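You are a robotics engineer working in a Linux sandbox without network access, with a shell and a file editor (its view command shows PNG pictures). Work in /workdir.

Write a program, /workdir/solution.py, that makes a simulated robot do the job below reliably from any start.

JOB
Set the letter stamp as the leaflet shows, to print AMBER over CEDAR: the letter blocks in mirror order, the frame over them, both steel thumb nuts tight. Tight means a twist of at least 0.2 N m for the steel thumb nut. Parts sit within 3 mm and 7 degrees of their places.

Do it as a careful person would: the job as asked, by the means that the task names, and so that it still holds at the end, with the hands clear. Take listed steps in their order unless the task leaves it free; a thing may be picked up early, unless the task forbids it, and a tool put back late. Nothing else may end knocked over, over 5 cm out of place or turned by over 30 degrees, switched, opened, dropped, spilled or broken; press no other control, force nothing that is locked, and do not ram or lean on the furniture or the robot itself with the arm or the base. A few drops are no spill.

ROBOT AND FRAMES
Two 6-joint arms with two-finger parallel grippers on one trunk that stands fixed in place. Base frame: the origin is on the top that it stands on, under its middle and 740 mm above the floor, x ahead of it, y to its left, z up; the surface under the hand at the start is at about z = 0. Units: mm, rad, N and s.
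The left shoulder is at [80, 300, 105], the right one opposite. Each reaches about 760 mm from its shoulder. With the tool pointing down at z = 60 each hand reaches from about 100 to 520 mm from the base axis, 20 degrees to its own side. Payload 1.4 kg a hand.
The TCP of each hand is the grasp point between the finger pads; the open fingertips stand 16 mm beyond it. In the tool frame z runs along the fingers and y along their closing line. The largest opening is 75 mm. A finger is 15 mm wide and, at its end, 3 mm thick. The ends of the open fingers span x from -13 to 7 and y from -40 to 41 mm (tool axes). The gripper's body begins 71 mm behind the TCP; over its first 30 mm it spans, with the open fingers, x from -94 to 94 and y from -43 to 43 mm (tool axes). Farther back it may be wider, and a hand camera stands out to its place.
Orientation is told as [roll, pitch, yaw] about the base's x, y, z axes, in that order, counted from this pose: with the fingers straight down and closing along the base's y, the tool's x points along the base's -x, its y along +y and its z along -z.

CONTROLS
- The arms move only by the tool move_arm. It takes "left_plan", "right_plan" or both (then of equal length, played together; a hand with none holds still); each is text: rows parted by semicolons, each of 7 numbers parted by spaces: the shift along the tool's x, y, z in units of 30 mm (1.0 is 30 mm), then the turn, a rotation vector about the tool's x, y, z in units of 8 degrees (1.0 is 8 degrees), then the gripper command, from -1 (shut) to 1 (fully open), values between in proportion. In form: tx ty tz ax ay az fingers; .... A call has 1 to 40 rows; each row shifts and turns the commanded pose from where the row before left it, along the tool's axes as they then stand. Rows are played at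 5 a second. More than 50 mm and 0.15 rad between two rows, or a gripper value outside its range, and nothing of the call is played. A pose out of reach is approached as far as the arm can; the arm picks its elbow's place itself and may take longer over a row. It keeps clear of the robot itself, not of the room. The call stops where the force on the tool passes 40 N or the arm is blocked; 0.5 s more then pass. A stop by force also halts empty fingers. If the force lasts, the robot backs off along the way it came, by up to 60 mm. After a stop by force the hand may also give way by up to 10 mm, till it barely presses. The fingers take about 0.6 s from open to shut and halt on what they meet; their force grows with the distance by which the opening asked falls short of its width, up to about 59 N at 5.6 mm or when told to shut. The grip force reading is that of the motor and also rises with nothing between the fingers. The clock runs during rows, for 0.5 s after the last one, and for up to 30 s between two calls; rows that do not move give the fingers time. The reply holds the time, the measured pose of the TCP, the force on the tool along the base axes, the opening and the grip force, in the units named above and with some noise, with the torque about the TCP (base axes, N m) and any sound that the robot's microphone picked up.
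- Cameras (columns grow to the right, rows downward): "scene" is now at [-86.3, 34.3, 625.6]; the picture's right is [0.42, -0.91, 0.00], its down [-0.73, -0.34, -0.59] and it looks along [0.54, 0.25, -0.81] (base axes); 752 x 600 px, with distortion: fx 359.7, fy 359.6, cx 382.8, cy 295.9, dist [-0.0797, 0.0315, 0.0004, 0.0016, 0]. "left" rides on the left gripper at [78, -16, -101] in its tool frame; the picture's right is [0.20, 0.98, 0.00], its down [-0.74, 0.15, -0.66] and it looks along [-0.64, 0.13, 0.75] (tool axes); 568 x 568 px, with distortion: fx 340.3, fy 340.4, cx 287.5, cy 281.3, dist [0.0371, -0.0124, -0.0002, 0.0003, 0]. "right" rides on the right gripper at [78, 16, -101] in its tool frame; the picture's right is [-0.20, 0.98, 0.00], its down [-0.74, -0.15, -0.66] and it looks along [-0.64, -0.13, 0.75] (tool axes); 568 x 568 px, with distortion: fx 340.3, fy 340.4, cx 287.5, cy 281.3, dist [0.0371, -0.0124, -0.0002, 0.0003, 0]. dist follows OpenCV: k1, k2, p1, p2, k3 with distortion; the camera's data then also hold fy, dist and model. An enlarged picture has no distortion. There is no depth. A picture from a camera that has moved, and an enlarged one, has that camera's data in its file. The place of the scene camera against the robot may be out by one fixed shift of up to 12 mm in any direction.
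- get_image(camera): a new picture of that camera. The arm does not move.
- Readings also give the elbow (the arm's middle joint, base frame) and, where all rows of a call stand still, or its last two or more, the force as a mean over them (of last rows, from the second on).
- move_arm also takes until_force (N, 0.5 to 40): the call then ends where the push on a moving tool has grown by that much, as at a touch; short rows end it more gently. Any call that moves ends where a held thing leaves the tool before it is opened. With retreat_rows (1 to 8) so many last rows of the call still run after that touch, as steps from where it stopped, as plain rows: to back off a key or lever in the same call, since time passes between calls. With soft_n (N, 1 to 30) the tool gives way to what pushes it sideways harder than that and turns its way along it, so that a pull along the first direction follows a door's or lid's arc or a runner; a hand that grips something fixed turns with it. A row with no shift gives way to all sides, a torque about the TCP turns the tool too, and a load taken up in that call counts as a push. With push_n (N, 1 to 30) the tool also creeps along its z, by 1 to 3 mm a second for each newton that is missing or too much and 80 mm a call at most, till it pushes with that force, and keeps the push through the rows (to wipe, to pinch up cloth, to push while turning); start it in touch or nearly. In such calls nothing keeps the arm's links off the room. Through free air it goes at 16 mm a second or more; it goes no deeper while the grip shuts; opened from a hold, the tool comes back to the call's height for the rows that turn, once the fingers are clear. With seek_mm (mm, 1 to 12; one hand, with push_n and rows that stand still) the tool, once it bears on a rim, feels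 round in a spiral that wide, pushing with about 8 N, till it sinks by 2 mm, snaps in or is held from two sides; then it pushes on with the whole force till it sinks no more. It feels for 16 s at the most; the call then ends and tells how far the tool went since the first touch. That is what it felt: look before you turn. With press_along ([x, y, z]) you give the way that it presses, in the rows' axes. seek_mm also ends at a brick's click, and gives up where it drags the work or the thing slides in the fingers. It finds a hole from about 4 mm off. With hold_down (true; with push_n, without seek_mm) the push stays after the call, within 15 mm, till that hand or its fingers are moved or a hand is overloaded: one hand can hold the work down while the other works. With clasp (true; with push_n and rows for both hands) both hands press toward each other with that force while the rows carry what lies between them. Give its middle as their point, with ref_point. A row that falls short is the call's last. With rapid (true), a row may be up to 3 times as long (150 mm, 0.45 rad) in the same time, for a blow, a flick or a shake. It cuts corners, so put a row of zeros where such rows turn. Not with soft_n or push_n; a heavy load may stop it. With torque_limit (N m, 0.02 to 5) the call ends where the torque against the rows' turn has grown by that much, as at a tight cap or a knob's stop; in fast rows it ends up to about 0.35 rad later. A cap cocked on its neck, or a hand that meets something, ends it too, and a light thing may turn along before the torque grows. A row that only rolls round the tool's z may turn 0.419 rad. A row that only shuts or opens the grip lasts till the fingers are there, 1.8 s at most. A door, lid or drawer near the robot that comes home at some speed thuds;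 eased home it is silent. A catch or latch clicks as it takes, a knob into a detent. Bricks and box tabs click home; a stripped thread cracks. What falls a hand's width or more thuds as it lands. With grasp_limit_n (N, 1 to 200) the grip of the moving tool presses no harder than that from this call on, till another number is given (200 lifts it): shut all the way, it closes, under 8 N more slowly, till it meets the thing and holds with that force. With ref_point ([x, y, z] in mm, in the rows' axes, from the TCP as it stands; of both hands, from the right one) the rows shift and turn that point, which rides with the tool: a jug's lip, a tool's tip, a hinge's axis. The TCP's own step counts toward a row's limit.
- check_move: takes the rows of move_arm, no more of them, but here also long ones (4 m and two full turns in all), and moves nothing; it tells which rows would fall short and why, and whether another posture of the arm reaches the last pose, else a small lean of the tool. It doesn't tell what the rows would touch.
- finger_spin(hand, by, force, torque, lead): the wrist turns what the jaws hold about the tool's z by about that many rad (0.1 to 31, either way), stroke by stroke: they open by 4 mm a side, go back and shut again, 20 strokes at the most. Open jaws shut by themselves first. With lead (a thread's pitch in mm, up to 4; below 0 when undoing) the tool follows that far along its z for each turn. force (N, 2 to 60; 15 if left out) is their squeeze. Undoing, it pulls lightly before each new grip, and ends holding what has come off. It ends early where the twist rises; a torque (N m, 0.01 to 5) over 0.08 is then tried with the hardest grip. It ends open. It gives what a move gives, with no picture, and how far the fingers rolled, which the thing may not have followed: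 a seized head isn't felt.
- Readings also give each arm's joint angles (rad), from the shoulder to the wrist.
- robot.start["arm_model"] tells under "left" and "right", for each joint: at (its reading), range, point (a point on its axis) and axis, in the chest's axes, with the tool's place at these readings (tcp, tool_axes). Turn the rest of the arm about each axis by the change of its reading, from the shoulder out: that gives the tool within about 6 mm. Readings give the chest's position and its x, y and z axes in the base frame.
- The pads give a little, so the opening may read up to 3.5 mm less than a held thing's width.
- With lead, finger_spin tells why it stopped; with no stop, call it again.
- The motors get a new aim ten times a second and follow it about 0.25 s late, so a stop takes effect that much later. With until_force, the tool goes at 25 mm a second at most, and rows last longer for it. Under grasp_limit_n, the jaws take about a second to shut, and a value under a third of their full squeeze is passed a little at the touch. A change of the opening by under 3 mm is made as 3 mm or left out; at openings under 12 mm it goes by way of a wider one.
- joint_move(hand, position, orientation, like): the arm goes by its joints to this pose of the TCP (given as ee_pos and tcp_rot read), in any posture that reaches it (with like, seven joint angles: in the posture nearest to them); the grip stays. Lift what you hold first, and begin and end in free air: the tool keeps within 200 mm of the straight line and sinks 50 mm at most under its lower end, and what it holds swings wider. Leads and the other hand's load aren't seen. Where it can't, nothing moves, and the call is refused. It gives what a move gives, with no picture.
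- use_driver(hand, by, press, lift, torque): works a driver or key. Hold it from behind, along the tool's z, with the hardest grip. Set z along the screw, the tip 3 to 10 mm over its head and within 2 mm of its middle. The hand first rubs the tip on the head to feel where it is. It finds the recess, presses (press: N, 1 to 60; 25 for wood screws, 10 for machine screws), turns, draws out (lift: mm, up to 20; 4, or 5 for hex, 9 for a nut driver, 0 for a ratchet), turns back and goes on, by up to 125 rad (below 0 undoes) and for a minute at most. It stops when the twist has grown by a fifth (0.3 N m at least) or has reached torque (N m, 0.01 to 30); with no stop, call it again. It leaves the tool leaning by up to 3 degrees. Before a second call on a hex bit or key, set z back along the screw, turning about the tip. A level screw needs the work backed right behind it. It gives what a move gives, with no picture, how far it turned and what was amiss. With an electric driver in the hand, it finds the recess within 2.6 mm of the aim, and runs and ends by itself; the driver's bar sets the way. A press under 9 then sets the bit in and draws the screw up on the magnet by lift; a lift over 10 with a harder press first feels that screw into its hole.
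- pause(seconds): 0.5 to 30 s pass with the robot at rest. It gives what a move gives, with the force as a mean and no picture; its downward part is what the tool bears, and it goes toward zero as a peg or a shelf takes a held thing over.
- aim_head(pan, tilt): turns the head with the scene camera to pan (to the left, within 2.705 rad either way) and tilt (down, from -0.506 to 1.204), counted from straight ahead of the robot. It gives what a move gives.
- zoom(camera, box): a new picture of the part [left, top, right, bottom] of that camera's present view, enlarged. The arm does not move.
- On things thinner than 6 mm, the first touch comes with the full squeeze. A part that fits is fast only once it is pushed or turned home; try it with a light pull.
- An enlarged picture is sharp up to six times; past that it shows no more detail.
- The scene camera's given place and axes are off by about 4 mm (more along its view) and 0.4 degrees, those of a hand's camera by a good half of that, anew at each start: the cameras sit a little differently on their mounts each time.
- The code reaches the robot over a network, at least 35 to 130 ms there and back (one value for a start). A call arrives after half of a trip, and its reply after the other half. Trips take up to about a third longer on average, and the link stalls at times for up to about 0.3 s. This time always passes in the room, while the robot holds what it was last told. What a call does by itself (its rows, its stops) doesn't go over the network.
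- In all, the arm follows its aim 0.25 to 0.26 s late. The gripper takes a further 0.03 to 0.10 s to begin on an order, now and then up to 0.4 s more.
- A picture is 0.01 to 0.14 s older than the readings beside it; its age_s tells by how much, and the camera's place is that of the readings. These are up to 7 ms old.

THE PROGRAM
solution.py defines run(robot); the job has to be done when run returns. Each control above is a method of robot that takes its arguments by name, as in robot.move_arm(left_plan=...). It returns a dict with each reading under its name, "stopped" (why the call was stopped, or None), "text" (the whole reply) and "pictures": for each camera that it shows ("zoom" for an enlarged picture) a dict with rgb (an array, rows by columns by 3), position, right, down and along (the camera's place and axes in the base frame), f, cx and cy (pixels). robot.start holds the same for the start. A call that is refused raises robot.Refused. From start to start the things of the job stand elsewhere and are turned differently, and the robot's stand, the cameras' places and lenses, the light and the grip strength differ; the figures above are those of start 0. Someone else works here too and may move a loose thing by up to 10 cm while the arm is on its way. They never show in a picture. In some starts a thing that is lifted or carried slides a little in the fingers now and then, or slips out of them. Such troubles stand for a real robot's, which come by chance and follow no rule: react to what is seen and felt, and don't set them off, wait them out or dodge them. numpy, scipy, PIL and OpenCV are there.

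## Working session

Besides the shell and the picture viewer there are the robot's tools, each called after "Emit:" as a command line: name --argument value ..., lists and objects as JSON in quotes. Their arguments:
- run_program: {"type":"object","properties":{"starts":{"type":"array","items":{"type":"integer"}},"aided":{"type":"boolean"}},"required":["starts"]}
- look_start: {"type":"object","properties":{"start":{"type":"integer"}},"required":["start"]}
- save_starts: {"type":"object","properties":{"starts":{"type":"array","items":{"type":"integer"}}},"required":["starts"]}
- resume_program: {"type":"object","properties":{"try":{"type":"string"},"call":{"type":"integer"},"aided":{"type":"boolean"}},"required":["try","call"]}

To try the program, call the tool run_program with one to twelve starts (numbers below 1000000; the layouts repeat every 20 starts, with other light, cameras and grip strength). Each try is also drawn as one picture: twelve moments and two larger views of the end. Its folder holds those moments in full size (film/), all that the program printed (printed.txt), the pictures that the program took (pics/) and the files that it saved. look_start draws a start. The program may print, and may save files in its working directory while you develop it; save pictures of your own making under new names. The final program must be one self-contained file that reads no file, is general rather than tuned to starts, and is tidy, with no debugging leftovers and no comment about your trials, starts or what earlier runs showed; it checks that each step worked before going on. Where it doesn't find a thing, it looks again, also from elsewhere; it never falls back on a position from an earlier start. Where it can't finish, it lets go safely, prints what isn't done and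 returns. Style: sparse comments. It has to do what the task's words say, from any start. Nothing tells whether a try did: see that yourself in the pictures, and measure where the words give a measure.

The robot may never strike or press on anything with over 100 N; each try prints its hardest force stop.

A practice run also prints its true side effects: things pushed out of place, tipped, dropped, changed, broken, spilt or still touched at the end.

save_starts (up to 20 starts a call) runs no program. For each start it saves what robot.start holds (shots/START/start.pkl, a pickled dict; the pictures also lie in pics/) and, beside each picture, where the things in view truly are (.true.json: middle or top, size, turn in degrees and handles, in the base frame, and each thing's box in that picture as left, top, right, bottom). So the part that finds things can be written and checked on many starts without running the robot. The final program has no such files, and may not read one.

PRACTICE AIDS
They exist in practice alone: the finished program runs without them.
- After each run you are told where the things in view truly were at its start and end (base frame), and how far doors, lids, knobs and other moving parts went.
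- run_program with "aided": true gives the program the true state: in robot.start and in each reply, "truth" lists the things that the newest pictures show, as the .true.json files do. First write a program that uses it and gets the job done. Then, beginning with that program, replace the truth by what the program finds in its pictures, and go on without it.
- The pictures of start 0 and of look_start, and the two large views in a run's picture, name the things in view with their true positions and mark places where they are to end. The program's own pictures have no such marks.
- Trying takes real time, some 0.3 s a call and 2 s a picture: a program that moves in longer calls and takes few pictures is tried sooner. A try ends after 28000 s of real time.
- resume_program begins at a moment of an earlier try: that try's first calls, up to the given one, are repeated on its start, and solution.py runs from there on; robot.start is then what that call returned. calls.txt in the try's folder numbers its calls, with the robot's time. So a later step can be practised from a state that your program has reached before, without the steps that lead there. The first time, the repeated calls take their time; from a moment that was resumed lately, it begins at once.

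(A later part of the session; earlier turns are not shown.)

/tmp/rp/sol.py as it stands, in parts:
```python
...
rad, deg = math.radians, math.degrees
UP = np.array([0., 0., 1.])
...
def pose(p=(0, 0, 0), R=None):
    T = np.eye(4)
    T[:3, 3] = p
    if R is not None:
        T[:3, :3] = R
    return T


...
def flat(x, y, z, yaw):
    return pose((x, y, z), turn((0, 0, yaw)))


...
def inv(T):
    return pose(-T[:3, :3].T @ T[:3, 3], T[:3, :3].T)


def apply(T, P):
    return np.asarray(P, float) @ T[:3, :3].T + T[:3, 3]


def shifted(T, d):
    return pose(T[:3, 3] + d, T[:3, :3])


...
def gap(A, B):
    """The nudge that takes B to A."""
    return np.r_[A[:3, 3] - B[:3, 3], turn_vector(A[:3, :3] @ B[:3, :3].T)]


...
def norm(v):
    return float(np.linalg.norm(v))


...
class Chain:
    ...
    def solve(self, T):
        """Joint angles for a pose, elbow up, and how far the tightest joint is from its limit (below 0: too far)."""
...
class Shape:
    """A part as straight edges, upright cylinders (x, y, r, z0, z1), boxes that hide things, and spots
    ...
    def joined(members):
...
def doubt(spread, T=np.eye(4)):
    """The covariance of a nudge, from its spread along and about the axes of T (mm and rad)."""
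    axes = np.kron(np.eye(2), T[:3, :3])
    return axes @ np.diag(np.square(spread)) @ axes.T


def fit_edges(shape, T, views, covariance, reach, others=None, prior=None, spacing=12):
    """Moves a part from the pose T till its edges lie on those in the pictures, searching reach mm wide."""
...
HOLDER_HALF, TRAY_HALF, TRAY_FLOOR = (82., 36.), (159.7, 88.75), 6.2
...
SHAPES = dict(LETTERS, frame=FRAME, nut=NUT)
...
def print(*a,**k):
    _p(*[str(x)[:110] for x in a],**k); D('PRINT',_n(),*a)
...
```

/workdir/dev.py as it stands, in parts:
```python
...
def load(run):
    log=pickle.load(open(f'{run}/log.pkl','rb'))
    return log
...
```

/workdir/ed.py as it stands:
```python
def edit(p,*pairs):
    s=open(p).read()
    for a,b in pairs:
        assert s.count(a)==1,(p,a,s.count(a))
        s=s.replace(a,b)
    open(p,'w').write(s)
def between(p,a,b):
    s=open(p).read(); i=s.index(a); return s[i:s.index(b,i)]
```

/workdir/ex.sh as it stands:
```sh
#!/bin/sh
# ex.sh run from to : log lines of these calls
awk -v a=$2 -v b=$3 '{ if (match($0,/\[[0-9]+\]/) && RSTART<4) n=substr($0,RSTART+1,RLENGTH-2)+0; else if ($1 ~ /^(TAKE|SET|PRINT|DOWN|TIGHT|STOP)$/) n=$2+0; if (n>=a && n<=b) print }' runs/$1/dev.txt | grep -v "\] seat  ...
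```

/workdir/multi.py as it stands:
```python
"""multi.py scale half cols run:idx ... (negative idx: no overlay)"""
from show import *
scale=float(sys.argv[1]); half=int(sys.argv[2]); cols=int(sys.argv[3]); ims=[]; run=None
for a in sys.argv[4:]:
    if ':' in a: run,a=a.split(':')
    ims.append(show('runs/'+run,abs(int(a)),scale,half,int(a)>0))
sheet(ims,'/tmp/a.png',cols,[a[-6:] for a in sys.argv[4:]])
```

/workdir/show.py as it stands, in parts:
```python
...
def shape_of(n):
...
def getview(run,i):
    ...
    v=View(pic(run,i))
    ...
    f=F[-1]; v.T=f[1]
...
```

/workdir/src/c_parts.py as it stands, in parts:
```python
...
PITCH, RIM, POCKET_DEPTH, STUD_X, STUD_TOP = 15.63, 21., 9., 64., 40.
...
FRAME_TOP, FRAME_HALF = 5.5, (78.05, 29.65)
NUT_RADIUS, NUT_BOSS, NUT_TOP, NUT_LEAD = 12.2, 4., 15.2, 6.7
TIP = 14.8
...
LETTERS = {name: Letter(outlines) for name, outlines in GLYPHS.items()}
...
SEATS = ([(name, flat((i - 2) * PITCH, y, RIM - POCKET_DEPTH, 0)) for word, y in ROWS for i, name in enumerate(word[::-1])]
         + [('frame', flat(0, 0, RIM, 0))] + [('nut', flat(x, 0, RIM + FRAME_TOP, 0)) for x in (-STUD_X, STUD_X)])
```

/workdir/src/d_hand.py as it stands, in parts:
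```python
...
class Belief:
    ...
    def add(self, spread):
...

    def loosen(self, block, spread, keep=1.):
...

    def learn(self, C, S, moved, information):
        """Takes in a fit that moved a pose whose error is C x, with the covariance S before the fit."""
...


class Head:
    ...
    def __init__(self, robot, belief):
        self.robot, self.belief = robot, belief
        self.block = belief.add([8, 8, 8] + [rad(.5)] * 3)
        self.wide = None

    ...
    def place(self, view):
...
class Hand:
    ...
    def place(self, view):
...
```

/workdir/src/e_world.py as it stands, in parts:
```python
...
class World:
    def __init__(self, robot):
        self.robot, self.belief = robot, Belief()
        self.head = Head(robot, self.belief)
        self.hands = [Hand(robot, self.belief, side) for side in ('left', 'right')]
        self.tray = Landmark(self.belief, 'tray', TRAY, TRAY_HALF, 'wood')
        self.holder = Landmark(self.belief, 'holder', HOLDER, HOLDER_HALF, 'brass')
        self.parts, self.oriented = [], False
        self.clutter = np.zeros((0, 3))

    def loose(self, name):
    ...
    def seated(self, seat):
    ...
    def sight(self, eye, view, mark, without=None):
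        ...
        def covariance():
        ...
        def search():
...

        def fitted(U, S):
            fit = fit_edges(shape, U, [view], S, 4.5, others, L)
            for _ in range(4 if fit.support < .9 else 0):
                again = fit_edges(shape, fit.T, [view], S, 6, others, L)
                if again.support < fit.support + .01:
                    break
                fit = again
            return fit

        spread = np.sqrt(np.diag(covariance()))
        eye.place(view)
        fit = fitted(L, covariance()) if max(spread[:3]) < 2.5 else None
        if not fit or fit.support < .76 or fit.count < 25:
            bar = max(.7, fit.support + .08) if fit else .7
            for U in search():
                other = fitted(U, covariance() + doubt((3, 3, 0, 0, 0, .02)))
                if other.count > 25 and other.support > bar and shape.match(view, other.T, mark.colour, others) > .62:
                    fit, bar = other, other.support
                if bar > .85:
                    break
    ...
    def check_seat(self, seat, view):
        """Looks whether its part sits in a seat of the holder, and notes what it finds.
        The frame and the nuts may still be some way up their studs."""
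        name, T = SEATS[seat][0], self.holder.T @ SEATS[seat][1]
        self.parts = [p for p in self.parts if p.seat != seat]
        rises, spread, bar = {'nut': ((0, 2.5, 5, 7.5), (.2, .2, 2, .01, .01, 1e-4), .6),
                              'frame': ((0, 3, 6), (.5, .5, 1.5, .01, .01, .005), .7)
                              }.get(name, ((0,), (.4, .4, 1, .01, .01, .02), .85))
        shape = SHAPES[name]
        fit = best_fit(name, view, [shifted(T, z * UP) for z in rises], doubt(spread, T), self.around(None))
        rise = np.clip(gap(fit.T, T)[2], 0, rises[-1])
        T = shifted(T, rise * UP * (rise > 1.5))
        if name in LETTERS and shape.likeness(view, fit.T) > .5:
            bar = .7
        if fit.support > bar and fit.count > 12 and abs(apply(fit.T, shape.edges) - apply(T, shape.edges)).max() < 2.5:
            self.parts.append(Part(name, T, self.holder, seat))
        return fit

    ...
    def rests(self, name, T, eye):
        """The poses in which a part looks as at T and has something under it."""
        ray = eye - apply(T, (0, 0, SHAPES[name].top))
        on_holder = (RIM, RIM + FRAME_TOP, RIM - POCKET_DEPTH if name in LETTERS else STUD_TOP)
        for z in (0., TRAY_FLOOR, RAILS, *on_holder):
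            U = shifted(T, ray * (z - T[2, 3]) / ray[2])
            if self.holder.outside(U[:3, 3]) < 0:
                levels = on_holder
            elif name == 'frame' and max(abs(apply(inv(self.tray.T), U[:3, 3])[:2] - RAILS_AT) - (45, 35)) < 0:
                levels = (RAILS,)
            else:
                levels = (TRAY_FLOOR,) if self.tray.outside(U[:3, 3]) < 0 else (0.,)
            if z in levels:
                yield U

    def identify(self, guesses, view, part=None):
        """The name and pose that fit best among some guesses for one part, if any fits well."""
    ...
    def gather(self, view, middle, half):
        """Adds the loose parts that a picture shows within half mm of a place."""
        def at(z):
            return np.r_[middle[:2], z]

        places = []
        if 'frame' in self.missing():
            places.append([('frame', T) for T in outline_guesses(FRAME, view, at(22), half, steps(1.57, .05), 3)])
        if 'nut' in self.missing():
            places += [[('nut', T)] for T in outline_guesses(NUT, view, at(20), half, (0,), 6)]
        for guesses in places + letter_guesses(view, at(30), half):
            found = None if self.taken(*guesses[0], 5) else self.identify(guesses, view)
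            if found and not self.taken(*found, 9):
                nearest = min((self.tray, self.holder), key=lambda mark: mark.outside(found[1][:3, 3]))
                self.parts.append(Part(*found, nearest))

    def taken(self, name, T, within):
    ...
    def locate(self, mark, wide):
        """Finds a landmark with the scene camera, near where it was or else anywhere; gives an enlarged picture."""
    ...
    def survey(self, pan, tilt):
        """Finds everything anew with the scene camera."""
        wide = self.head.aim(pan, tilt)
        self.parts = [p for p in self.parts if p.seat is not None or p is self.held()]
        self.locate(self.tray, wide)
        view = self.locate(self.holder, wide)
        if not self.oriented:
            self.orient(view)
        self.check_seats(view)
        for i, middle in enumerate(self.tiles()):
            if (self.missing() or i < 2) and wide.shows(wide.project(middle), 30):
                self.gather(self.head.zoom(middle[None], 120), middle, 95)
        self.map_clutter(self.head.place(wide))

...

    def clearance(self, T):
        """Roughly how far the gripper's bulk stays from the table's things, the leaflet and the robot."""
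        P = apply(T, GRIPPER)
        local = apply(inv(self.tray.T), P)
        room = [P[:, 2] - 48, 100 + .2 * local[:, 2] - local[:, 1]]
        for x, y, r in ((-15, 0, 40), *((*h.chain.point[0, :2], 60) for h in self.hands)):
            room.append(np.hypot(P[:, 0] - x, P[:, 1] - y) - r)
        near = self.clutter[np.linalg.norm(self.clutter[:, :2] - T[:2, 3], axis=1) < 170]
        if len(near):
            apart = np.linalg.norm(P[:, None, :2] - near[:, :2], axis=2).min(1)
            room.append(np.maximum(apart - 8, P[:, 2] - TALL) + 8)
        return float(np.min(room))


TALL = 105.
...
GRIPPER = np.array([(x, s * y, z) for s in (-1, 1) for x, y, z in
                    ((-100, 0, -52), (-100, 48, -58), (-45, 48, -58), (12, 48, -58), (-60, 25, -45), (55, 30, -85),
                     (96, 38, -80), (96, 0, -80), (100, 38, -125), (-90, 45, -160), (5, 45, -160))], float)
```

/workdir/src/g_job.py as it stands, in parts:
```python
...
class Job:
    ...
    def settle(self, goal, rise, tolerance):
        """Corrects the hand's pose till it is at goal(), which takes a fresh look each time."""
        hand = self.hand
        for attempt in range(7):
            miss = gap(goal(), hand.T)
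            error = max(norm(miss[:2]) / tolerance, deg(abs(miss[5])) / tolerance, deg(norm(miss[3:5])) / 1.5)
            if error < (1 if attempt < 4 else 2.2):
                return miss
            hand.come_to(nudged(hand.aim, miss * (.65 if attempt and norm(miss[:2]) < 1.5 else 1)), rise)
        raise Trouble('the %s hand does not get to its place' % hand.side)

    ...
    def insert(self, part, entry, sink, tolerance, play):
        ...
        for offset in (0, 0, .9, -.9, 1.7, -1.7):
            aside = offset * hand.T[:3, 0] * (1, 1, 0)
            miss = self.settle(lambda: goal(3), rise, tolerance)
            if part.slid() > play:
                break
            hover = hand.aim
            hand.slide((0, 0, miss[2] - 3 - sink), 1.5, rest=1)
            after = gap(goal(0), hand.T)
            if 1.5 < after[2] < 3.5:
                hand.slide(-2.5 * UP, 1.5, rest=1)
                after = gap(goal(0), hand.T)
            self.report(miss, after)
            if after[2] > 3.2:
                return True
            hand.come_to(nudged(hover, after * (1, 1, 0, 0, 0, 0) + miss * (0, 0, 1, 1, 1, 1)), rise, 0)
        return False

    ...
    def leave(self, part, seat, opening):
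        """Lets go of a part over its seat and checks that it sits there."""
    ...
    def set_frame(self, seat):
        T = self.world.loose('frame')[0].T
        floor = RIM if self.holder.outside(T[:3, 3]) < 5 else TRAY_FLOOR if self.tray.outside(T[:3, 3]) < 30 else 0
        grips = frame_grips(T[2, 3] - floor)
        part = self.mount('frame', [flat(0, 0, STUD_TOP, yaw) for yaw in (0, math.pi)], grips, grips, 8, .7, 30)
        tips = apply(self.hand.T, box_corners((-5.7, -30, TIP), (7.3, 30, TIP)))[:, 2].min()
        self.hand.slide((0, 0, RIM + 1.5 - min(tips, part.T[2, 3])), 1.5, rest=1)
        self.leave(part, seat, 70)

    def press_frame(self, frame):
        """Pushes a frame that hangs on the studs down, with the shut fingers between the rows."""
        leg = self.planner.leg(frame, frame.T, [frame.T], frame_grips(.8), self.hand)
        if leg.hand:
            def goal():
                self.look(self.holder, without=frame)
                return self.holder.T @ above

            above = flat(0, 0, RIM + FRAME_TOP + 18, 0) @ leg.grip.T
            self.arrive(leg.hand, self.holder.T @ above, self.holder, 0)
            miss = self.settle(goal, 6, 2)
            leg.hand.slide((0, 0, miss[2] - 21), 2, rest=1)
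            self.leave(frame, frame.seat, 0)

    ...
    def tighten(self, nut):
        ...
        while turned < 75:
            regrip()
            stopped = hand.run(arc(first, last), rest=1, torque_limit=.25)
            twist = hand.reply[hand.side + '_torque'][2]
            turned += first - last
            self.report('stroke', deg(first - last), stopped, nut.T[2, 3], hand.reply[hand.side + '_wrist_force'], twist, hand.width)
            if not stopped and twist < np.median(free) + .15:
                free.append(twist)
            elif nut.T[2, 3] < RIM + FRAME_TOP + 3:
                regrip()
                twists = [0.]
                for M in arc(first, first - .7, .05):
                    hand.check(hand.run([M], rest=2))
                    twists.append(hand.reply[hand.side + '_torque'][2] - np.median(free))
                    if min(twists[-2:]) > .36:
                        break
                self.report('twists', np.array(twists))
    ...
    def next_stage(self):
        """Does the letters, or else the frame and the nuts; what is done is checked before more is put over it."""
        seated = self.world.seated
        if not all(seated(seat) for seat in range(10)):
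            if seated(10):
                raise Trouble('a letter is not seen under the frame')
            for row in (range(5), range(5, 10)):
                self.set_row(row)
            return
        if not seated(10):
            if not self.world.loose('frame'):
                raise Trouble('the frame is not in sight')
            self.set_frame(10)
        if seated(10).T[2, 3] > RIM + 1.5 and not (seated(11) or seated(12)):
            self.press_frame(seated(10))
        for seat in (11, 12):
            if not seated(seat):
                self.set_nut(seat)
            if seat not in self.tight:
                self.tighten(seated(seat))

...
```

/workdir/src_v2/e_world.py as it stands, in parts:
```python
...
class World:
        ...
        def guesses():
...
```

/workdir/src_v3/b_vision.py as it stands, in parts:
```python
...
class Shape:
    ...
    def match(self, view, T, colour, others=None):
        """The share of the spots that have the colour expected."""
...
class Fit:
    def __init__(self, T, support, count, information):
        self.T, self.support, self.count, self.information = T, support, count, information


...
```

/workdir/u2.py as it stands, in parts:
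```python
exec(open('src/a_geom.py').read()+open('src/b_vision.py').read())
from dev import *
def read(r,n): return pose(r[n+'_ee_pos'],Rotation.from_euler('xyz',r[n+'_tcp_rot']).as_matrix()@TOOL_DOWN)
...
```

```bash
cd /workdir && cat > w19.py <<'E'
from show import *
import re
rows=[]
for run in sys.argv[1:]:
    run='runs/'+run
    S={int(m[1]):(m[2],m[3]) for m in re.finditer(r'\[(\d+)\] sight (left|right) (\w+) \(',open(run+'/dev.txt').read())}
    for i,(side,mk) in list(S.items())[::2]:
        v,parts,T=getview(run,i); L=dict(parts)[mk]; half=HOLDER_HALF if mk=='holder' else TRAY_HALF
        tip=apply(T,(0,0,25))
        on=[(n,U) for n,U in parts if n not in('holder','tray') and max(abs((inv(L)@U)[:2,3])-half)<0 and U[2,3]<(28 if mk=='holder' else 19) and (norm(U[:2,3]-tip[:2])>12 or (n=='frame' and mk=='holder'))]
        oth=Shape.joined([(SHAPES[n],U) for n,U in parts if n not in('holder','tray') and not any(U is W for _,W in on)])
        G=Shape.joined([(shape_of(mk),np.eye(4))]+[(SHAPES[n],inv(L)@U) for n,U in on])
        sp=apply(inv(L),tip); ray=tip-v.T[:3,3]; ray/=norm(ray); C=doubt((6,6,6,.02,.02,.02))
        f=fit_edges(G,L,[v],C,4.5,oth); f=fit_edges(G,f.T,[v],C,2,oth,L)
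        J=np.c_[np.eye(3),np.cross(np.eye(3),tip-L[:3,3]).T]
        sd=math.sqrt(ray@J@np.linalg.inv(f.information+np.linalg.inv(C))@J.T@ray)
        rows.append((run[-6:],i,side,mk,'wide' if v.f[0]<400 else 'close',len(on),'frame' in dict(on),f.support,f.count,(apply(f.T,sp)-tip)@ray,sd))
pickle.dump(rows,open('/tmp/rows%s.pkl'%sys.argv[1],'wb'))
E
(python w19.py 026_start32 026_start33 025_start28 & python w19.py 026_start31 026_start34 025_start29; wait); python - <<'E'
import pickle,collections,numpy as np
R=pickle.load(open('/tmp/rows026_start32.pkl','rb'))+pickle.load(open('/tmp/rows026_start31.pkl','rb'))
G=collections.defaultdict(list)
for r in R: G[(r[3],r[4],r[6] if r[3]=='holder' else r[8]>200)].append(r)
for k,v in sorted(G.items()):
    d=np.array([r[9] for r in v]); print(k,len(v),'sup %.2f'%np.mean([r[7] for r in v]),'d mean %.2f sd %.2f'%(d.mean(),d.std()),np.percentile(d,[0,5,50,95,100]).round(1),'H sd %.2f'%np.median([r[10] for r in v]))
print([(r[1],round(r[9],1),round(r[10],1)) for r in R if r[0]=='tart32' and 360<r[1]<390])
E
```

```text
('holder', 'close', False) 193 sup 0.93 d mean -0.08 sd 0.30 [-2.8 -0.4 -0.   0.2  0.4] H sd 0.19
('holder', 'close', True) 184 sup 0.84 d mean -0.58 sd 1.23 [-3.9 -3.  -0.1  0.3  5.2] H sd 0.20
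('holder', 'wide', False) 52 sup 0.93 d mean -0.15 sd 0.63 [-3.4 -1.  -0.1  0.5  1.7] H sd 0.41
('holder', 'wide', True) 12 sup 0.87 d mean -0.35 sd 0.92 [-2.6 -2.  -0.1  0.7  1.2] H sd 0.32
('tray', 'wide', False) 49 sup 0.90 d mean -0.01 sd 0.86 [-2.1 -1.2 -0.   1.9  2.4] H sd 0.49
('tray', 'wide', True) 106 sup 0.89 d mean 0.22 sd 0.66 [-1.4 -0.3  0.   1.7  3.8] H sd 0.17
[(370, np.float64(-0.0), 0.4), (375, np.float64(0.2), 0.6), (380, np.float64(5.2), 0.3), (384, np.float64(4.1), 0.3)]
```

```bash
cd /workdir && python - <<'E'
import pickle,collections,numpy as np
R=pickle.load(open('/tmp/rows026_start32.pkl','rb'))+pickle.load(open('/tmp/rows026_start31.pkl','rb'))
for run in sorted({r[0] for r in R}):
    print(run,' '.join('%d%s:%.1f'%(r[1],r[2][0],r[9]) for r in R if r[0]==run and r[3]=='holder' and abs(r[9])>1.2))
E
```

```text
tart28 400l:-1.5 407l:-1.7 414l:-1.6 424l:-1.3 438l:-2.8 445l:-3.0 452l:-2.9 459l:-3.3 466l:-3.4 473l:-3.4 480l:-2.6 487l:-3.8
tart29 537l:-2.1 547l:-3.9 554l:-3.2 564l:-3.3 574l:-2.4 581l:-2.6 588l:-3.6 625l:-1.2 650l:-2.3 657l:-2.3 664l:-2.8 674l:-2.8 681l:-3.0 688l:-3.0 695l:-2.9 702l:-2.7
tart31 267r:-1.3 307r:-3.4 313r:-1.6 499r:-2.6 502r:-1.4 539r:-1.4 549r:-1.2 603r:-1.2
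tart32 239l:1.7 380r:5.2 384r:4.1
tart33 157l:-2.0 488r:-1.7 498r:-1.9 508r:-1.9 518r:-2.0 528r:-2.0 538r:-1.9
tart34 234l:-2.8 305l:-2.0 315l:-2.2 325l:-2.1 335l:-2.0 345l:-2.0 355l:-2.3 362l:-2.2 372l:-1.9 407r:1.7
```

```bash
cd /workdir && ./ex.sh 026_start32 396 460 | grep -v -E "gather|seat" | cut -c1-110; grep -o " nut([^)]*)" runs/026_start32/dev.txt | tr '\n' ' ';  python w15.py 026_start32 left 410 428 | sed 's/  */ /g; s/\[ /[/g'; ls runs/026_start32/film
```

```text
 [396] sight head holder [-0.57, 0.11, -0.47, 0.06, 0.12, 0.02]), 0.89, 695) 0.4
 survey R(218.9,-5.2,12.0,-58) E(227.3,-18.4,12.0,-58) B(235.7,-31.6,12.0,-58) M(244.0,-44.8,12.0,-58) A(252.4
 [412] sight left tray [-0.19, -0.95, -0.02, -0.05, 0.04, 0.28]), 0.6, 93) 0.3
TAKE 412 nut left lean 21
 [414] sight left tray [-0.12, 0.22, -0.1 , -0.02, -0.03, -0.09]), 0.7, 41) 0.2
PRINT 414 Looking again: the nut is not where it was
 STOP 417 stopped in row 6 (left hand): the force on the tool passed its limit at 40 N 
PRINT 417 Looking again: the left hand stopped: stopped in row 6 (left hand): the force on the tool passed its
 STOP 420 stopped in row 4 (left hand): the force on the tool passed its limit at 42 N 
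PRINT 420 Looking again: the left hand stopped: stopped in row 4 (left hand): the force on the tool passed its
 STOP 423 stopped in row 3 (left hand): the force on the tool passed its limit at 40 N 
PRINT 423 Looking again: the left hand stopped: stopped in row 3 (left hand): the force on the tool passed its
 [431] sight head tray [1.48, 0.11, 0.71, -0.02, -0.11, 0.01]), 0.99, 204) 0.2
 [432] sight head holder [1.24, 0.29, -0.25, 0.04, 0.13, -0.11]), 0.78, 713) 1.7
 survey R(220.2,-5.3,12.0,-58) E(228.6,-18.5,12.0,-58) B(236.9,-31.7,12.0,-58) M(245.3,-45.0,12.0,-58) A(253.6
PRINT 446 Looking again: no nut can be brought to the holder
 [450] sight head tray [-3.81, -0.05, 0.24, -0.05, -0.08, -0.12]), 0.99, 214) 0.2
 [451] sight head holder [-3.8 , 0.51, -0.63, 0.11, 0.09, -0. ]), 0.82, 645) 1.4
 survey R(217.4,-5.5,12.0,-58) E(225.7,-18.8,12.0,-58) B(234.1,-32.0,12.0,-58) M(242.4,-45.2,12.0,-58) A(250.8
 [456] sight right holder [1.6 , 2.01, -1.56, 0.7 , -0.05, 0.04]), 0.8, 359) 0.4
TAKE 456 nut right lean 0
 [458] sight right holder [0.03, 0.29, -0.09, 0.09, 0.11, 0.11]), 0.87, 317) 0.1
PRINT 458 Looking again: the nut is not where it was
 nut(474.9,-54.9,6.2,0)  nut(475.9,3.3,6.2,-0)  nut(454.2,8.2,6.2,-0)  nut(453.6,-50.0,6.2,0)  nut(187.0,13.3,26.5,-58)  nut(584.8,232.5,0.0,-0)  nut(599.9,233.0,0.0,-0)  nut(188.4,13.3,26.5,-58)  nut(614.2,224.2,0.0,0)  nut(616.5,233.6,0.0,-0)  nut(629.5,224.6,-0.0,-0)  nut(185.5,13.0,26.5,-58)  nut(217.2,-21.7,40.0,-0)  nut(187.4,13.1,26.5,-58)  nut(609.8,-39.9,-0.0,-0) 00_0s.png
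01_44s.png
02_89s.png
03_138s.png
04_194s.png
05_272s.png
06_408s.png
07_567s.png
08_746s.png
09_869s.png
10_971s.png
11_1070s.pngTraceback (most recent call last):
  File "/workdir/w15.py", line 16, in <module>
    H=dict(F[i][4])['holder']; print(i,'   holder',H[:2,3].round(1),round(deg(yaw_of(H)),1),'T',F[i][5][:3,3].round(1))
                                                                                                ~~~~~~~^^^^^^
TypeError: 'NoneType' object is not subscriptable
```

View /workdir/runs/026_start32/film.png

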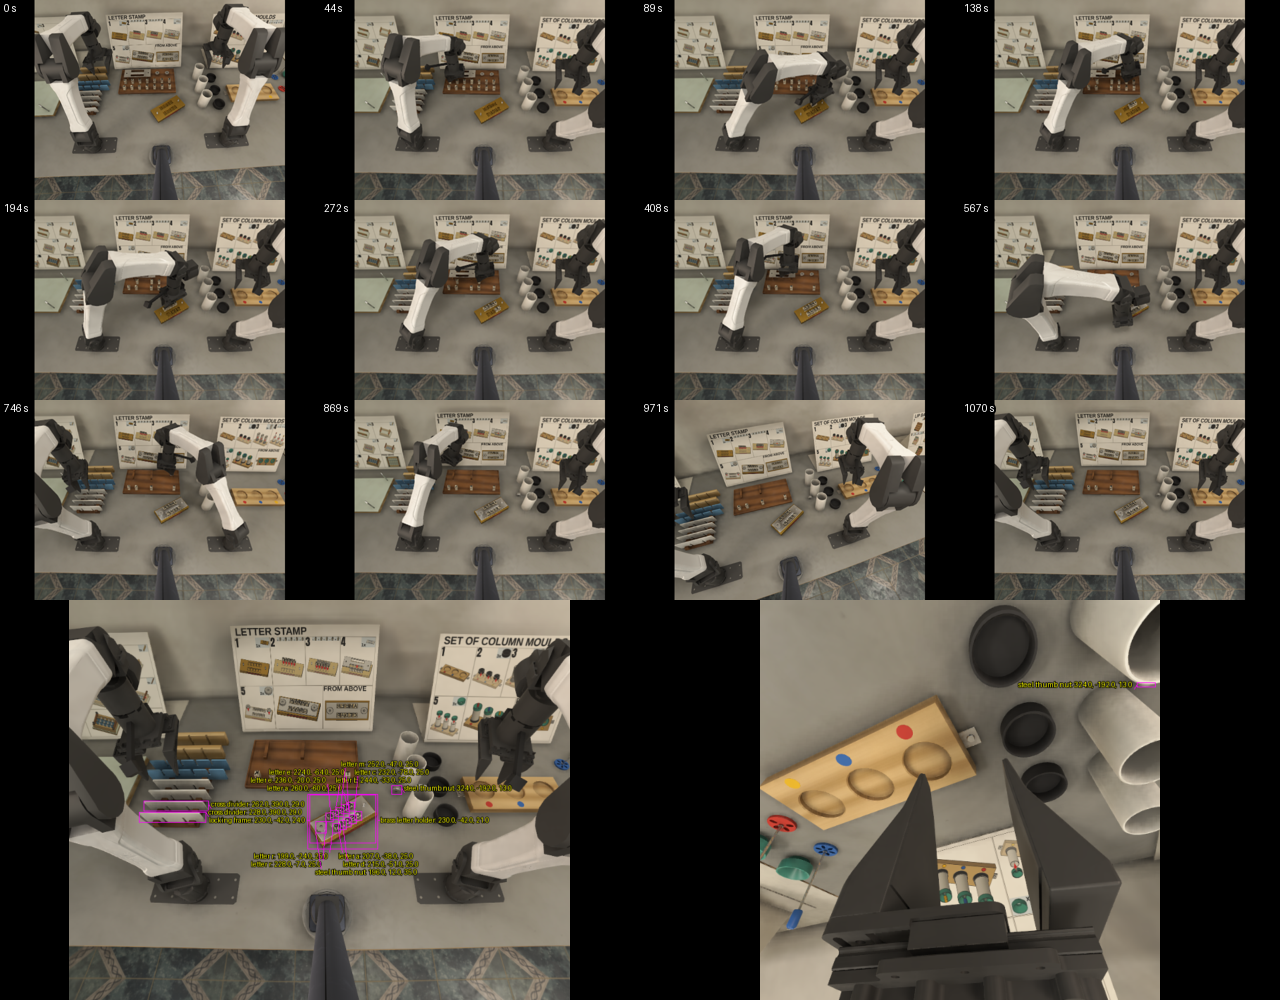

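```bash
cd /workdir && ./ex.sh 026_start33 310 327 | grep -v in_hand; python w15.py 026_start33 right 311 328 | grep -v holder | sed 's/  */ /g; s/\[ /[/g'; python - <<'E'
from dev import *
log=load('runs/026_start33'); print(log[326][2]['right_joint angles'])
E
./ex.sh 026_start33 577 592 | grep -v -E "gather|survey"; grep -l "left the tool" runs/*/dev.txt
```

```text
 [311] sight right holder [1.34, 0.84, 1.88, 0.12, 0.08, -0.17]), 0.9, 204) 0.1
 [312] sight right holder [-0.11, 0.18, 0.33, 0.19, 0.09, 0.05]), 0.89, 310) 0.1
 [314] sight right holder [-0.69, 0.42, -0.05, 0.06, 0.06, 0.05]), 0.9, 294) 0.1
 [316] sight right holder [0.21, 0.09, 0.2 , 0.05, 0.02, -0.03]), 0.88, 306) 0.1
 [318] sight right holder [0.28, -0.1 , 0.11, 0.03, 0.02, -0.03]), 0.89, 306) 0.1
 [320] sight right holder [-0.44, 0.54, 0.26, 0.03, 0.04, 0.04]), 0.89, 302) 0.1
 [322] sight right holder [0.23, -0.04, 0.04, 0.05, -0.02, 0.02]), 0.91, 304) 0.1
 [324] sight right holder [0.02, 0.21, 0.01, 0.01, 0.01, -0.02]), 0.9, 308) 0.1
 [326] sight right holder [0.37, -0.11, 0.27, 0.02, 0.02, -0.01]), 0.89, 305) 0.1
PRINT 327 Looking again: the right hand does not get to its place
313 14 1st [0. -1.3 2.5] sum [0.1 -1.3 -17.5] M [265.1 12.7 66.1] [-2.9 -12.3 86.7] F [0. -0. 1.] w 14.0
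315 15 1st [-0. 0. 10.] sum [0.2 1.4 -1.3] M [265.7 14.8 64.3] [-3.1 -12.6 86.6] F [-0. 0. 1.] w 14.0
317 16 1st [-0. 0. 6.7] sum [-0.4 -0.4 0.5] M [264.3 13.5 65. ] [-3. -12.6 86.4] F [0. -0. 1.] w 14.0
319 15 1st [-0. 0. 10.] sum [0.7 0.4 -0.1] M [263.5 13. 64.2] [-3.2 -12.6 86.9] F [-0. 1. 1.] w 14.0
321 15 1st [-0. 0.1 10. ] sum [1.5 1.4 0.6] M [265.6 15.8 65.4] [-3. -13. 86.8] F [-1. -0. 2.] w 14.0
323 15 1st [-0. 0. 10.] sum [-0.5 -0.8 -0.4] M [267. 14.5 65. ] [-3. -12.7 87.1] F [-2. -1. -0.] w 14.0
325 15 1st [-0. 0. 10.] sum [-1.7 0. -0.3] M [263.8 14.2 65.9] [-3.2 -12.7 86.6] F [-0. 0. 1.] w 14.0
327 16 1st [-0. 0. 6.7] sum [1.5 0.1 -1.1] M [265.7 15.6 64.3] [-3.3 -12.9 86.7] F [-0. 0. 1.] w 14.0
 [577] sight right holder [-0.57, 0.15, -0.53, 0.03, 0.06, -0.04]), 0.75, 329) 0.8
 [577] in_hand nut [0.09 -0.02 0.89 -0.01 4.25 0. ] 0.87 43
 [579] sight right holder [0.18, -0.07, -0.41, 0. , 0.07, -0.06]), 0.77, 327) 0.4
 [579] in_hand nut [0.11 -0.02 0.95 -0.01 4.71 -0. ] 0.89 43
 try [0.2 -0.3 -2.87] [-0.05 0.11 0.37] -> [0.46 -0.09 3.65] [-0.02 1.82 0.23] [-2.0, 1.1, 13.3]
 [582] sight right holder [-1.28, 1.13, 1.2 , 0. , -0.1 , 0.1 ]), 0.75, 343) 0.6
 [582] seat 12 nut False [-0.21 -0.22 9.85 0.24 -0.72 -0. ] 0.82 62 
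PRINT 582 Looking again: the nut does not sit in its place
 [591] sight head tray [-0.22, 0.09, 0.33, -0.03, -0.04, -0.03]), 0.97, 210) 0.2
 [592] sight head holder [-0.53, 0.06, -0.51, -0.04, 0. , -0.44]), 0.73, 679) 1.6
 [592] seat 10 frame True [-0.35 0.09 2.06 0. 0.24 0.02] 0.93 325 
 [592] seat 11 nut True [-0.09 0.02 2.63 0.07 0.12 0. ] 0.84 60 
 [592] seat 12 nut True [-0. 0.04 7.84 -0.03 0.18 0. ] 0.82 60 
runs/020_start16/dev.txtTraceback (most recent call last):
  File "<stdin>", line 2, in <module>
KeyError: 'right_joint angles'
```

```bash
cd /workdir && grep -E "seat 1[012]" runs/026_start3[134]/dev.txt | sed 's/  */ /g; s/runs.026_start//; s/.dev.txt//' | cut -c1-90; python multi.py 1.5 0 2 026_start33:$(grep -E "seat 10" runs/026_start33/dev.txt | head -2 | sed 's/.*\[\([0-9]*\)\] seat.*/\1/' | tr '\n' ' ')
```

```text
31: [284] seat 10 frame False [ 0.79 0.45 2.88 0.06 -0.18 0.03] 0.58 302 
31: [313] seat 10 frame True [ 0.03 0.52 6.19 -0.05 0.3 -0.03] 0.91 258 
31: [322] seat 10 frame True [ 0.22 -0.5 0.96 -0.4 -0.07 -0.15] 0.97 239 
31: [351] seat 11 nut True [-0.07 -0.07 6.8 0.24 0.11 0. ] 0.83 60 
31: [519] seat 12 nut True [-0.24 0.04 6.74 -0.3 -0.49 0. ] 0.72 60 
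31: [627] seat 10 frame True [-0.46 -0.79 1.29 -0.1 0.21 0.16] 0.99 285 
31: [627] seat 11 nut True [ 0.02 -0.02 0.9 -0.08 0.34 -0. ] 0.79 60 
31: [627] seat 12 nut True [ 0.02 -0.02 1.24 0.12 0.4 0. ] 0.85 60 
33: [335] seat 10 frame False [ 0.45 -0. 3.77 -0.13 -0.09 -0. ] 0.56 349 
33: [409] seat 10 frame False [ 1.06 0.1 2.71 -0.03 -0.21 0.09] 0.62 286 
33: [438] seat 10 frame True [ 0.12 0.25 1.73 0.23 0.08 -0.04] 0.92 247 
33: [444] seat 10 frame True [ 0.07 -1.43 1.89 0.51 -0.03 -0.01] 0.94 224 
33: [467] seat 11 nut True [ 0.17 0.09 7.42 -0.47 0.47 0. ] 0.82 60 
33: [582] seat 12 nut False [-0.21 -0.22 9.85 0.24 -0.72 -0. ] 0.82 62 
33: [592] seat 10 frame True [-0.35 0.09 2.06 0. 0.24 0.02] 0.93 325 
33: [592] seat 11 nut True [-0.09 0.02 2.63 0.07 0.12 0. ] 0.84 60 
33: [592] seat 12 nut True [-0. 0.04 7.84 -0.03 0.18 0. ] 0.82 60 
33: [703] seat 10 frame True [-0.19 0.03 2.05 0.04 0.31 -0.03] 0.96 315 
33: [703] seat 11 nut True [ 0. 0.02 2.49 0.1 0.2 -0. ] 0.84 60 
33: [703] seat 12 nut True [-0.03 0.07 2.24 -0.17 0.15 -0. ] 0.79 60 
34: [273] seat 10 frame True [ 0.38 0.28 0.63 0. -0.35 0.02] 0.97 261 
34: [292] seat 11 nut True [-0.09 -0.08 7.39 0.41 -0.18 -0. ] 0.87 58 
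34: [414] seat 12 nut True [ 0.01 0.06 6.79 -0.5 0.04 0. ] 0.81 62 
34: [513] seat 10 frame True [ 0.22 0.32 0.98 -0.11 0.45 0.26] 0.97 322 
34: [513] seat 11 nut True [-0.02 0.01 1.3 -0.25 0.2 0. ] 0.9 60 
34: [513] seat 12 nut True [-0.03 0.15 1.22 -0.22 0.16 0. ] 0.91 60 
```

```bash
cd /workdir && python multi.py 1.5 0 2 026_start33:444 703 && python - <<'E'
from PIL import Image
im=Image.open('/tmp/a.png'); print(im.size); im.resize((im.width*3//4,im.height*3//4)).save('/tmp/a.png')
E
```

```text
(2256, 898)
```

View /tmp/a.png

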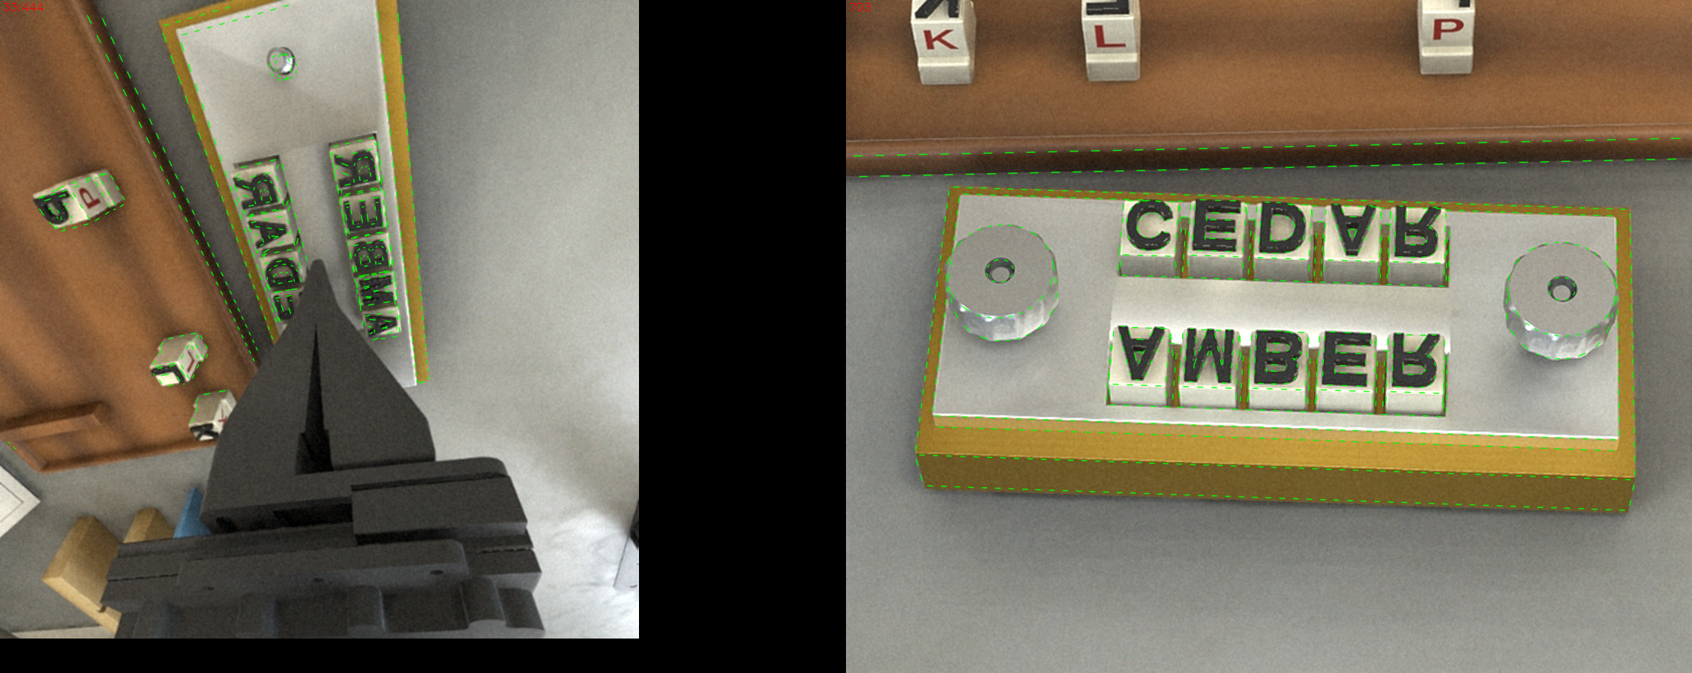

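```bash
cd /workdir && python - <<'E'
from ed import *
p='src/e_world.py'
edit(p,
(between(p,"        def fitted(U, S):","        eye.place(view)\n        if fit.support < .85:"),
'''        def fitted(U, slack):
            S = covariance() + doubt(slack)
            fit = fit_edges(shape, U, [view], S, 4.5, others, L)
            for _ in range(4 if fit.support < .9 else 0):
                again = fit_edges(shape, fit.T, [view], S, 6, others, L)
                if again.support < fit.support + .01:
                    break
                fit = again
            fit.pull = (fit.information + np.linalg.inv(S)) @ gap(fit.T, L)
            return fit

        def moved():
            return np.linalg.solve(fit.information + np.linalg.inv(covariance()), fit.pull)

        spread, fit = np.sqrt(np.diag(covariance())), None
        eye.place(view)
        if max(spread[:3]) < 2.5:
            fit, free = fitted(L, [0] * 6), fitted(L, [3] * 3 + [.012] * 3)
            fit = free if free.support > fit.support + .015 else fit
        if not fit or fit.support < .76 or fit.count < 25:
            bar = max(.7, fit.support + .08) if fit else .7
            for U in search():
                other = fitted(U, (3, 3, 2, .005, .005, .02))
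                if other.count > 25 and other.support > bar and shape.match(view, other.T, mark.colour, others) > .62:
                    fit, bar = other, other.support
                if bar > .85:
                    break
        if not fit or fit.count < 25 or fit.support < (.55 if shape.match(view, fit.T, mark.colour, others) > .9 else .66):
            return None
        surprise = gap(fit.T, L)
        if surprise @ np.linalg.solve(covariance(), moved()) > 25:
            self.belief.loosen(mark.block, abs(surprise[[0, 1, 5]]) * (norm(surprise[:2]) > 4) + (.3, .3, .002))
            self.belief.loosen(eye.play, np.minimum(abs(surprise), [3] * 3 + [.015] * 3))
        self.belief.learn(C, covariance(), moved(), fit.information)
'''),
("T = shifted(T, rise * UP * (rise > 1.5))","T = shifted(T, rise * UP * (rise > 2.5 or name == 'nut'))"),
("apply(T, shape.edges)).max() < 2.5:","apply(T, shape.edges)).max() < 3:"),
("""        on_holder = (RIM, RIM + FRAME_TOP, RIM - POCKET_DEPTH if name in LETTERS else STUD_TOP)
""","""        on_holder = (RIM, *{'frame': (STUD_TOP,), 'nut': (NUT_SEAT,)}.get(name, (NUT_SEAT, RIM - POCKET_DEPTH)))
"""),
("""            found = None if self.taken(*guesses[0], 5) else self.identify(guesses, view)
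""","""            printed = self.before_leaflet(apply(guesses[0][1], (0, 0, 20))) < 12
            found = None if printed or self.taken(*guesses[0], 5) else self.identify(guesses, view)
"""),
("""        self.clutter = np.zeros((0, 3))
""","""        self.clutter, self.leaflet = np.zeros((0, 3)), None
"""),
("""        self.locate(self.tray, wide)
""","""        self.locate(self.tray, wide)
        if self.leaflet is None:
            self.leaflet = self.tray.T @ pose((0, 100, 0))
"""),
(between(p,"    def clearance(","TALL = "),
'''    def before_leaflet(self, P):
        """How far points lie in front of the leaflet, which leans back behind the tray."""
        P = apply(inv(self.leaflet), P)
        return .2 * P[..., 2] - P[..., 1]

    def clearance(self, T):
        """Roughly how far the gripper's bulk stays from the table's things, the leaflet and the robot."""
        P = apply(T, GRIPPER)
        room = [P[:, 2] - 48, self.before_leaflet(P)]
        for x, y, r in ((-15, 0, 40), *((*h.chain.point[0, :2], 60) for h in self.hands)):
            room.append(np.hypot(P[:, 0] - x, P[:, 1] - y) - r)
        if np.min(room) < -15:
            return -math.inf
        near = self.clutter[np.linalg.norm(self.clutter[:, :2] - T[:2, 3], axis=1) < 170]
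        if len(near):
            apart = np.linalg.norm(P[:, None, :2] - near[:, :2], axis=2).min(1)
            room.append(np.maximum(apart - 8, P[:, 2] - TALL) + 8)
        return float(np.min(room))


'''))
edit('src/d_hand.py',("self.block = belief.add([8, 8, 8] + [rad(.5)] * 3)","self.block = self.play = belief.add([8, 8, 8] + [rad(.5)] * 3)"))
edit('src/b_vision.py',("""        self.T, self.support, self.count, self.information = T, support, count, information
""","""        self.T, self.support, self.count, self.information, self.pull = T, support, count, information, None
"""))
edit('src/c_parts.py',("NUT_RADIUS, NUT_BOSS, NUT_TOP, NUT_LEAD = 12.2, 4., 15.2, 6.7","NUT_RADIUS, NUT_BOSS, NUT_TOP, NUT_LEAD, NUT_SEAT = 12.2, 4., 15.2, 6.5, 27.2"),
("[('frame', flat(0, 0, RIM, 0))] + [('nut', flat(x, 0, RIM + FRAME_TOP, 0))","[('frame', flat(0, 0, RIM + .4, 0))] + [('nut', flat(x, 0, NUT_SEAT, 0))"))
p='src/g_job.py'
edit(p,
("""            error = max(norm(miss[:2]) / tolerance, deg(abs(miss[5])) / tolerance, deg(norm(miss[3:5])) / 1.5)
            if error < (1 if attempt < 4 else 2.2):
""","""            error = max(norm(miss[:2]), deg(abs(miss[5])), deg(norm(miss[3:5])) - 1.5 + tolerance)
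            if error < tolerance + (0, 0, .15, .3, .6, .9, 2.5)[attempt]:
"""),
("""            if 1.5 < after[2] < 3.5:
""","""            if 1.5 < after[2] < sink - 1.5:
"""),
("if after[2] > 3.2:","if after[2] > sink - 1.8:"),
("nut.T[2, 3] < RIM + FRAME_TOP + 3:","nut.T[2, 3] < NUT_SEAT + 2.5:"),
("""        self.leave(part, seat, 70)
""","""        self.leave(part, seat, 70)
        self.press_frame(self.world.seated(seat))
"""),
("""        if seated(10).T[2, 3] > RIM + 1.5 and not""","""        elif seated(10).T[2, 3] > RIM + 2 and not"""),
("Pushes a frame that hangs on the studs down, with","Pushes the frame home, should it hang on the way, with"))
E
./build.sh && python - <<'E'
import subprocess
E
timeout 550 python replay.py 026_start34 2>&1 | tail -3; grep -c . /tmp/rp/dev.txt; grep -E "sight" /tmp/rp/dev.txt | head -12 | cut -c1-120
```

```text
calls 96 pics 47
replay ends at 96: zoom
97
  [8] sight head tray (array([-0.32, -2.57, -2.32, -0.37,  0.06, -1.64]), 0.91, 196) 0.2
  [9] sight head holder (array([0.04, 3.58, 1.71, 0.01, 0.39, 0.38]), 0.94, 342) 0.2
  [13] sight left tray (array([ 1.07, 18.56, -3.15,  1.38,  2.18,  1.01]), 0.89, 406) 0.8
  [15] sight left tray (array([ 0.7 , -0.46, -0.41,  0.05,  0.09, -0.16]), 0.83, 236) 0.3
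  [17] sight left tray (array([ 0.08,  0.36, -0.04,  0.03, -0.02,  0.  ]), 0.85, 232) 0.2
  [20] sight left tray (array([-0.2 , -0.47, -0.29,  0.13,  0.09, -0.04]), 0.86, 223) 0.2
  [24] sight left holder (array([-2.48,  2.85,  2.46, -0.1 ,  0.1 ,  0.04]), 0.98, 204) 0.1
  [25] sight left holder (array([ 0.1 , -0.06,  0.32, -0.09,  0.03,  0.06]), 0.98, 278) 0.1
  [27] sight left holder (array([ 0.13,  0.01,  0.24, -0.07,  0.06,  0.09]), 0.99, 288) 0.1
  [29] sight left holder (array([-0.01,  0.07,  0.39, -0.05,  0.  ,  0.  ]), 0.99, 295) 0.1
  [31] sight left holder (array([-0.12,  0.18,  0.17, -0.  ,  0.05,  0.02]), 0.98, 301) 0.1
  [33] sight left holder (array([-0.22, -0.23, -0.2 ,  0.01,  0.03, -0.01]), 0.96, 303) 0.1
```

```bash
cd /workdir && ls && wc -l src/*.py solution.py && cat build.sh && ls runs | tail -5
```

```text
base0.py
build.sh
dev.py
dev.txt
devlog.py
dimfit.py
ed.py
ex.sh
exp_arm.py
lg.sh
mont.py
multi.py
pics
replay.py
runs
shots
show.py
sm.sh
solution.py
src
src_old
src_v2
src_v3
start0
summ.py
t1.py
t2.py
t3.py
t4.py
t5.py
t6.py
t7.py
t8.py
t9.py
u1.py
u10.py
u11.py
u12.py
u13.py
u14.py
u15.py
u2.py
u3.py
u4.py
u5.py
u6.py
u7.py
u8.py
u9.py
v1.py
v2.py
v3.py
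w1.py
w10.py
w11.py
w12.py
w13.py
w14.py
w15.py
w16.py
w17.py
w18.py
w19.py
w2.py
w3.py
w4.py
w5.py
w6.py
w7.py
w8.py
w9.py
x1.py
x2.py
x3.py
x4.py
x_done.py
   145 src/a_geom.py
   314 src/b_vision.py
   183 src/c_parts.py
   259 src/d_hand.py
   396 src/e_world.py
   105 src/f_plan.py
   391 src/g_job.py
  1884 solution.py
  3677 total
#!/bin/sh
cd /workdir; cat src/*.py > solution.py
if [ "$1" != final ]; then cat devlog.py "$@" >> solution.py; fi
python -c "import ast;ast.parse(open('solution.py').read())"
025_start31
026_start31
026_start32
026_start33
026_start34
```

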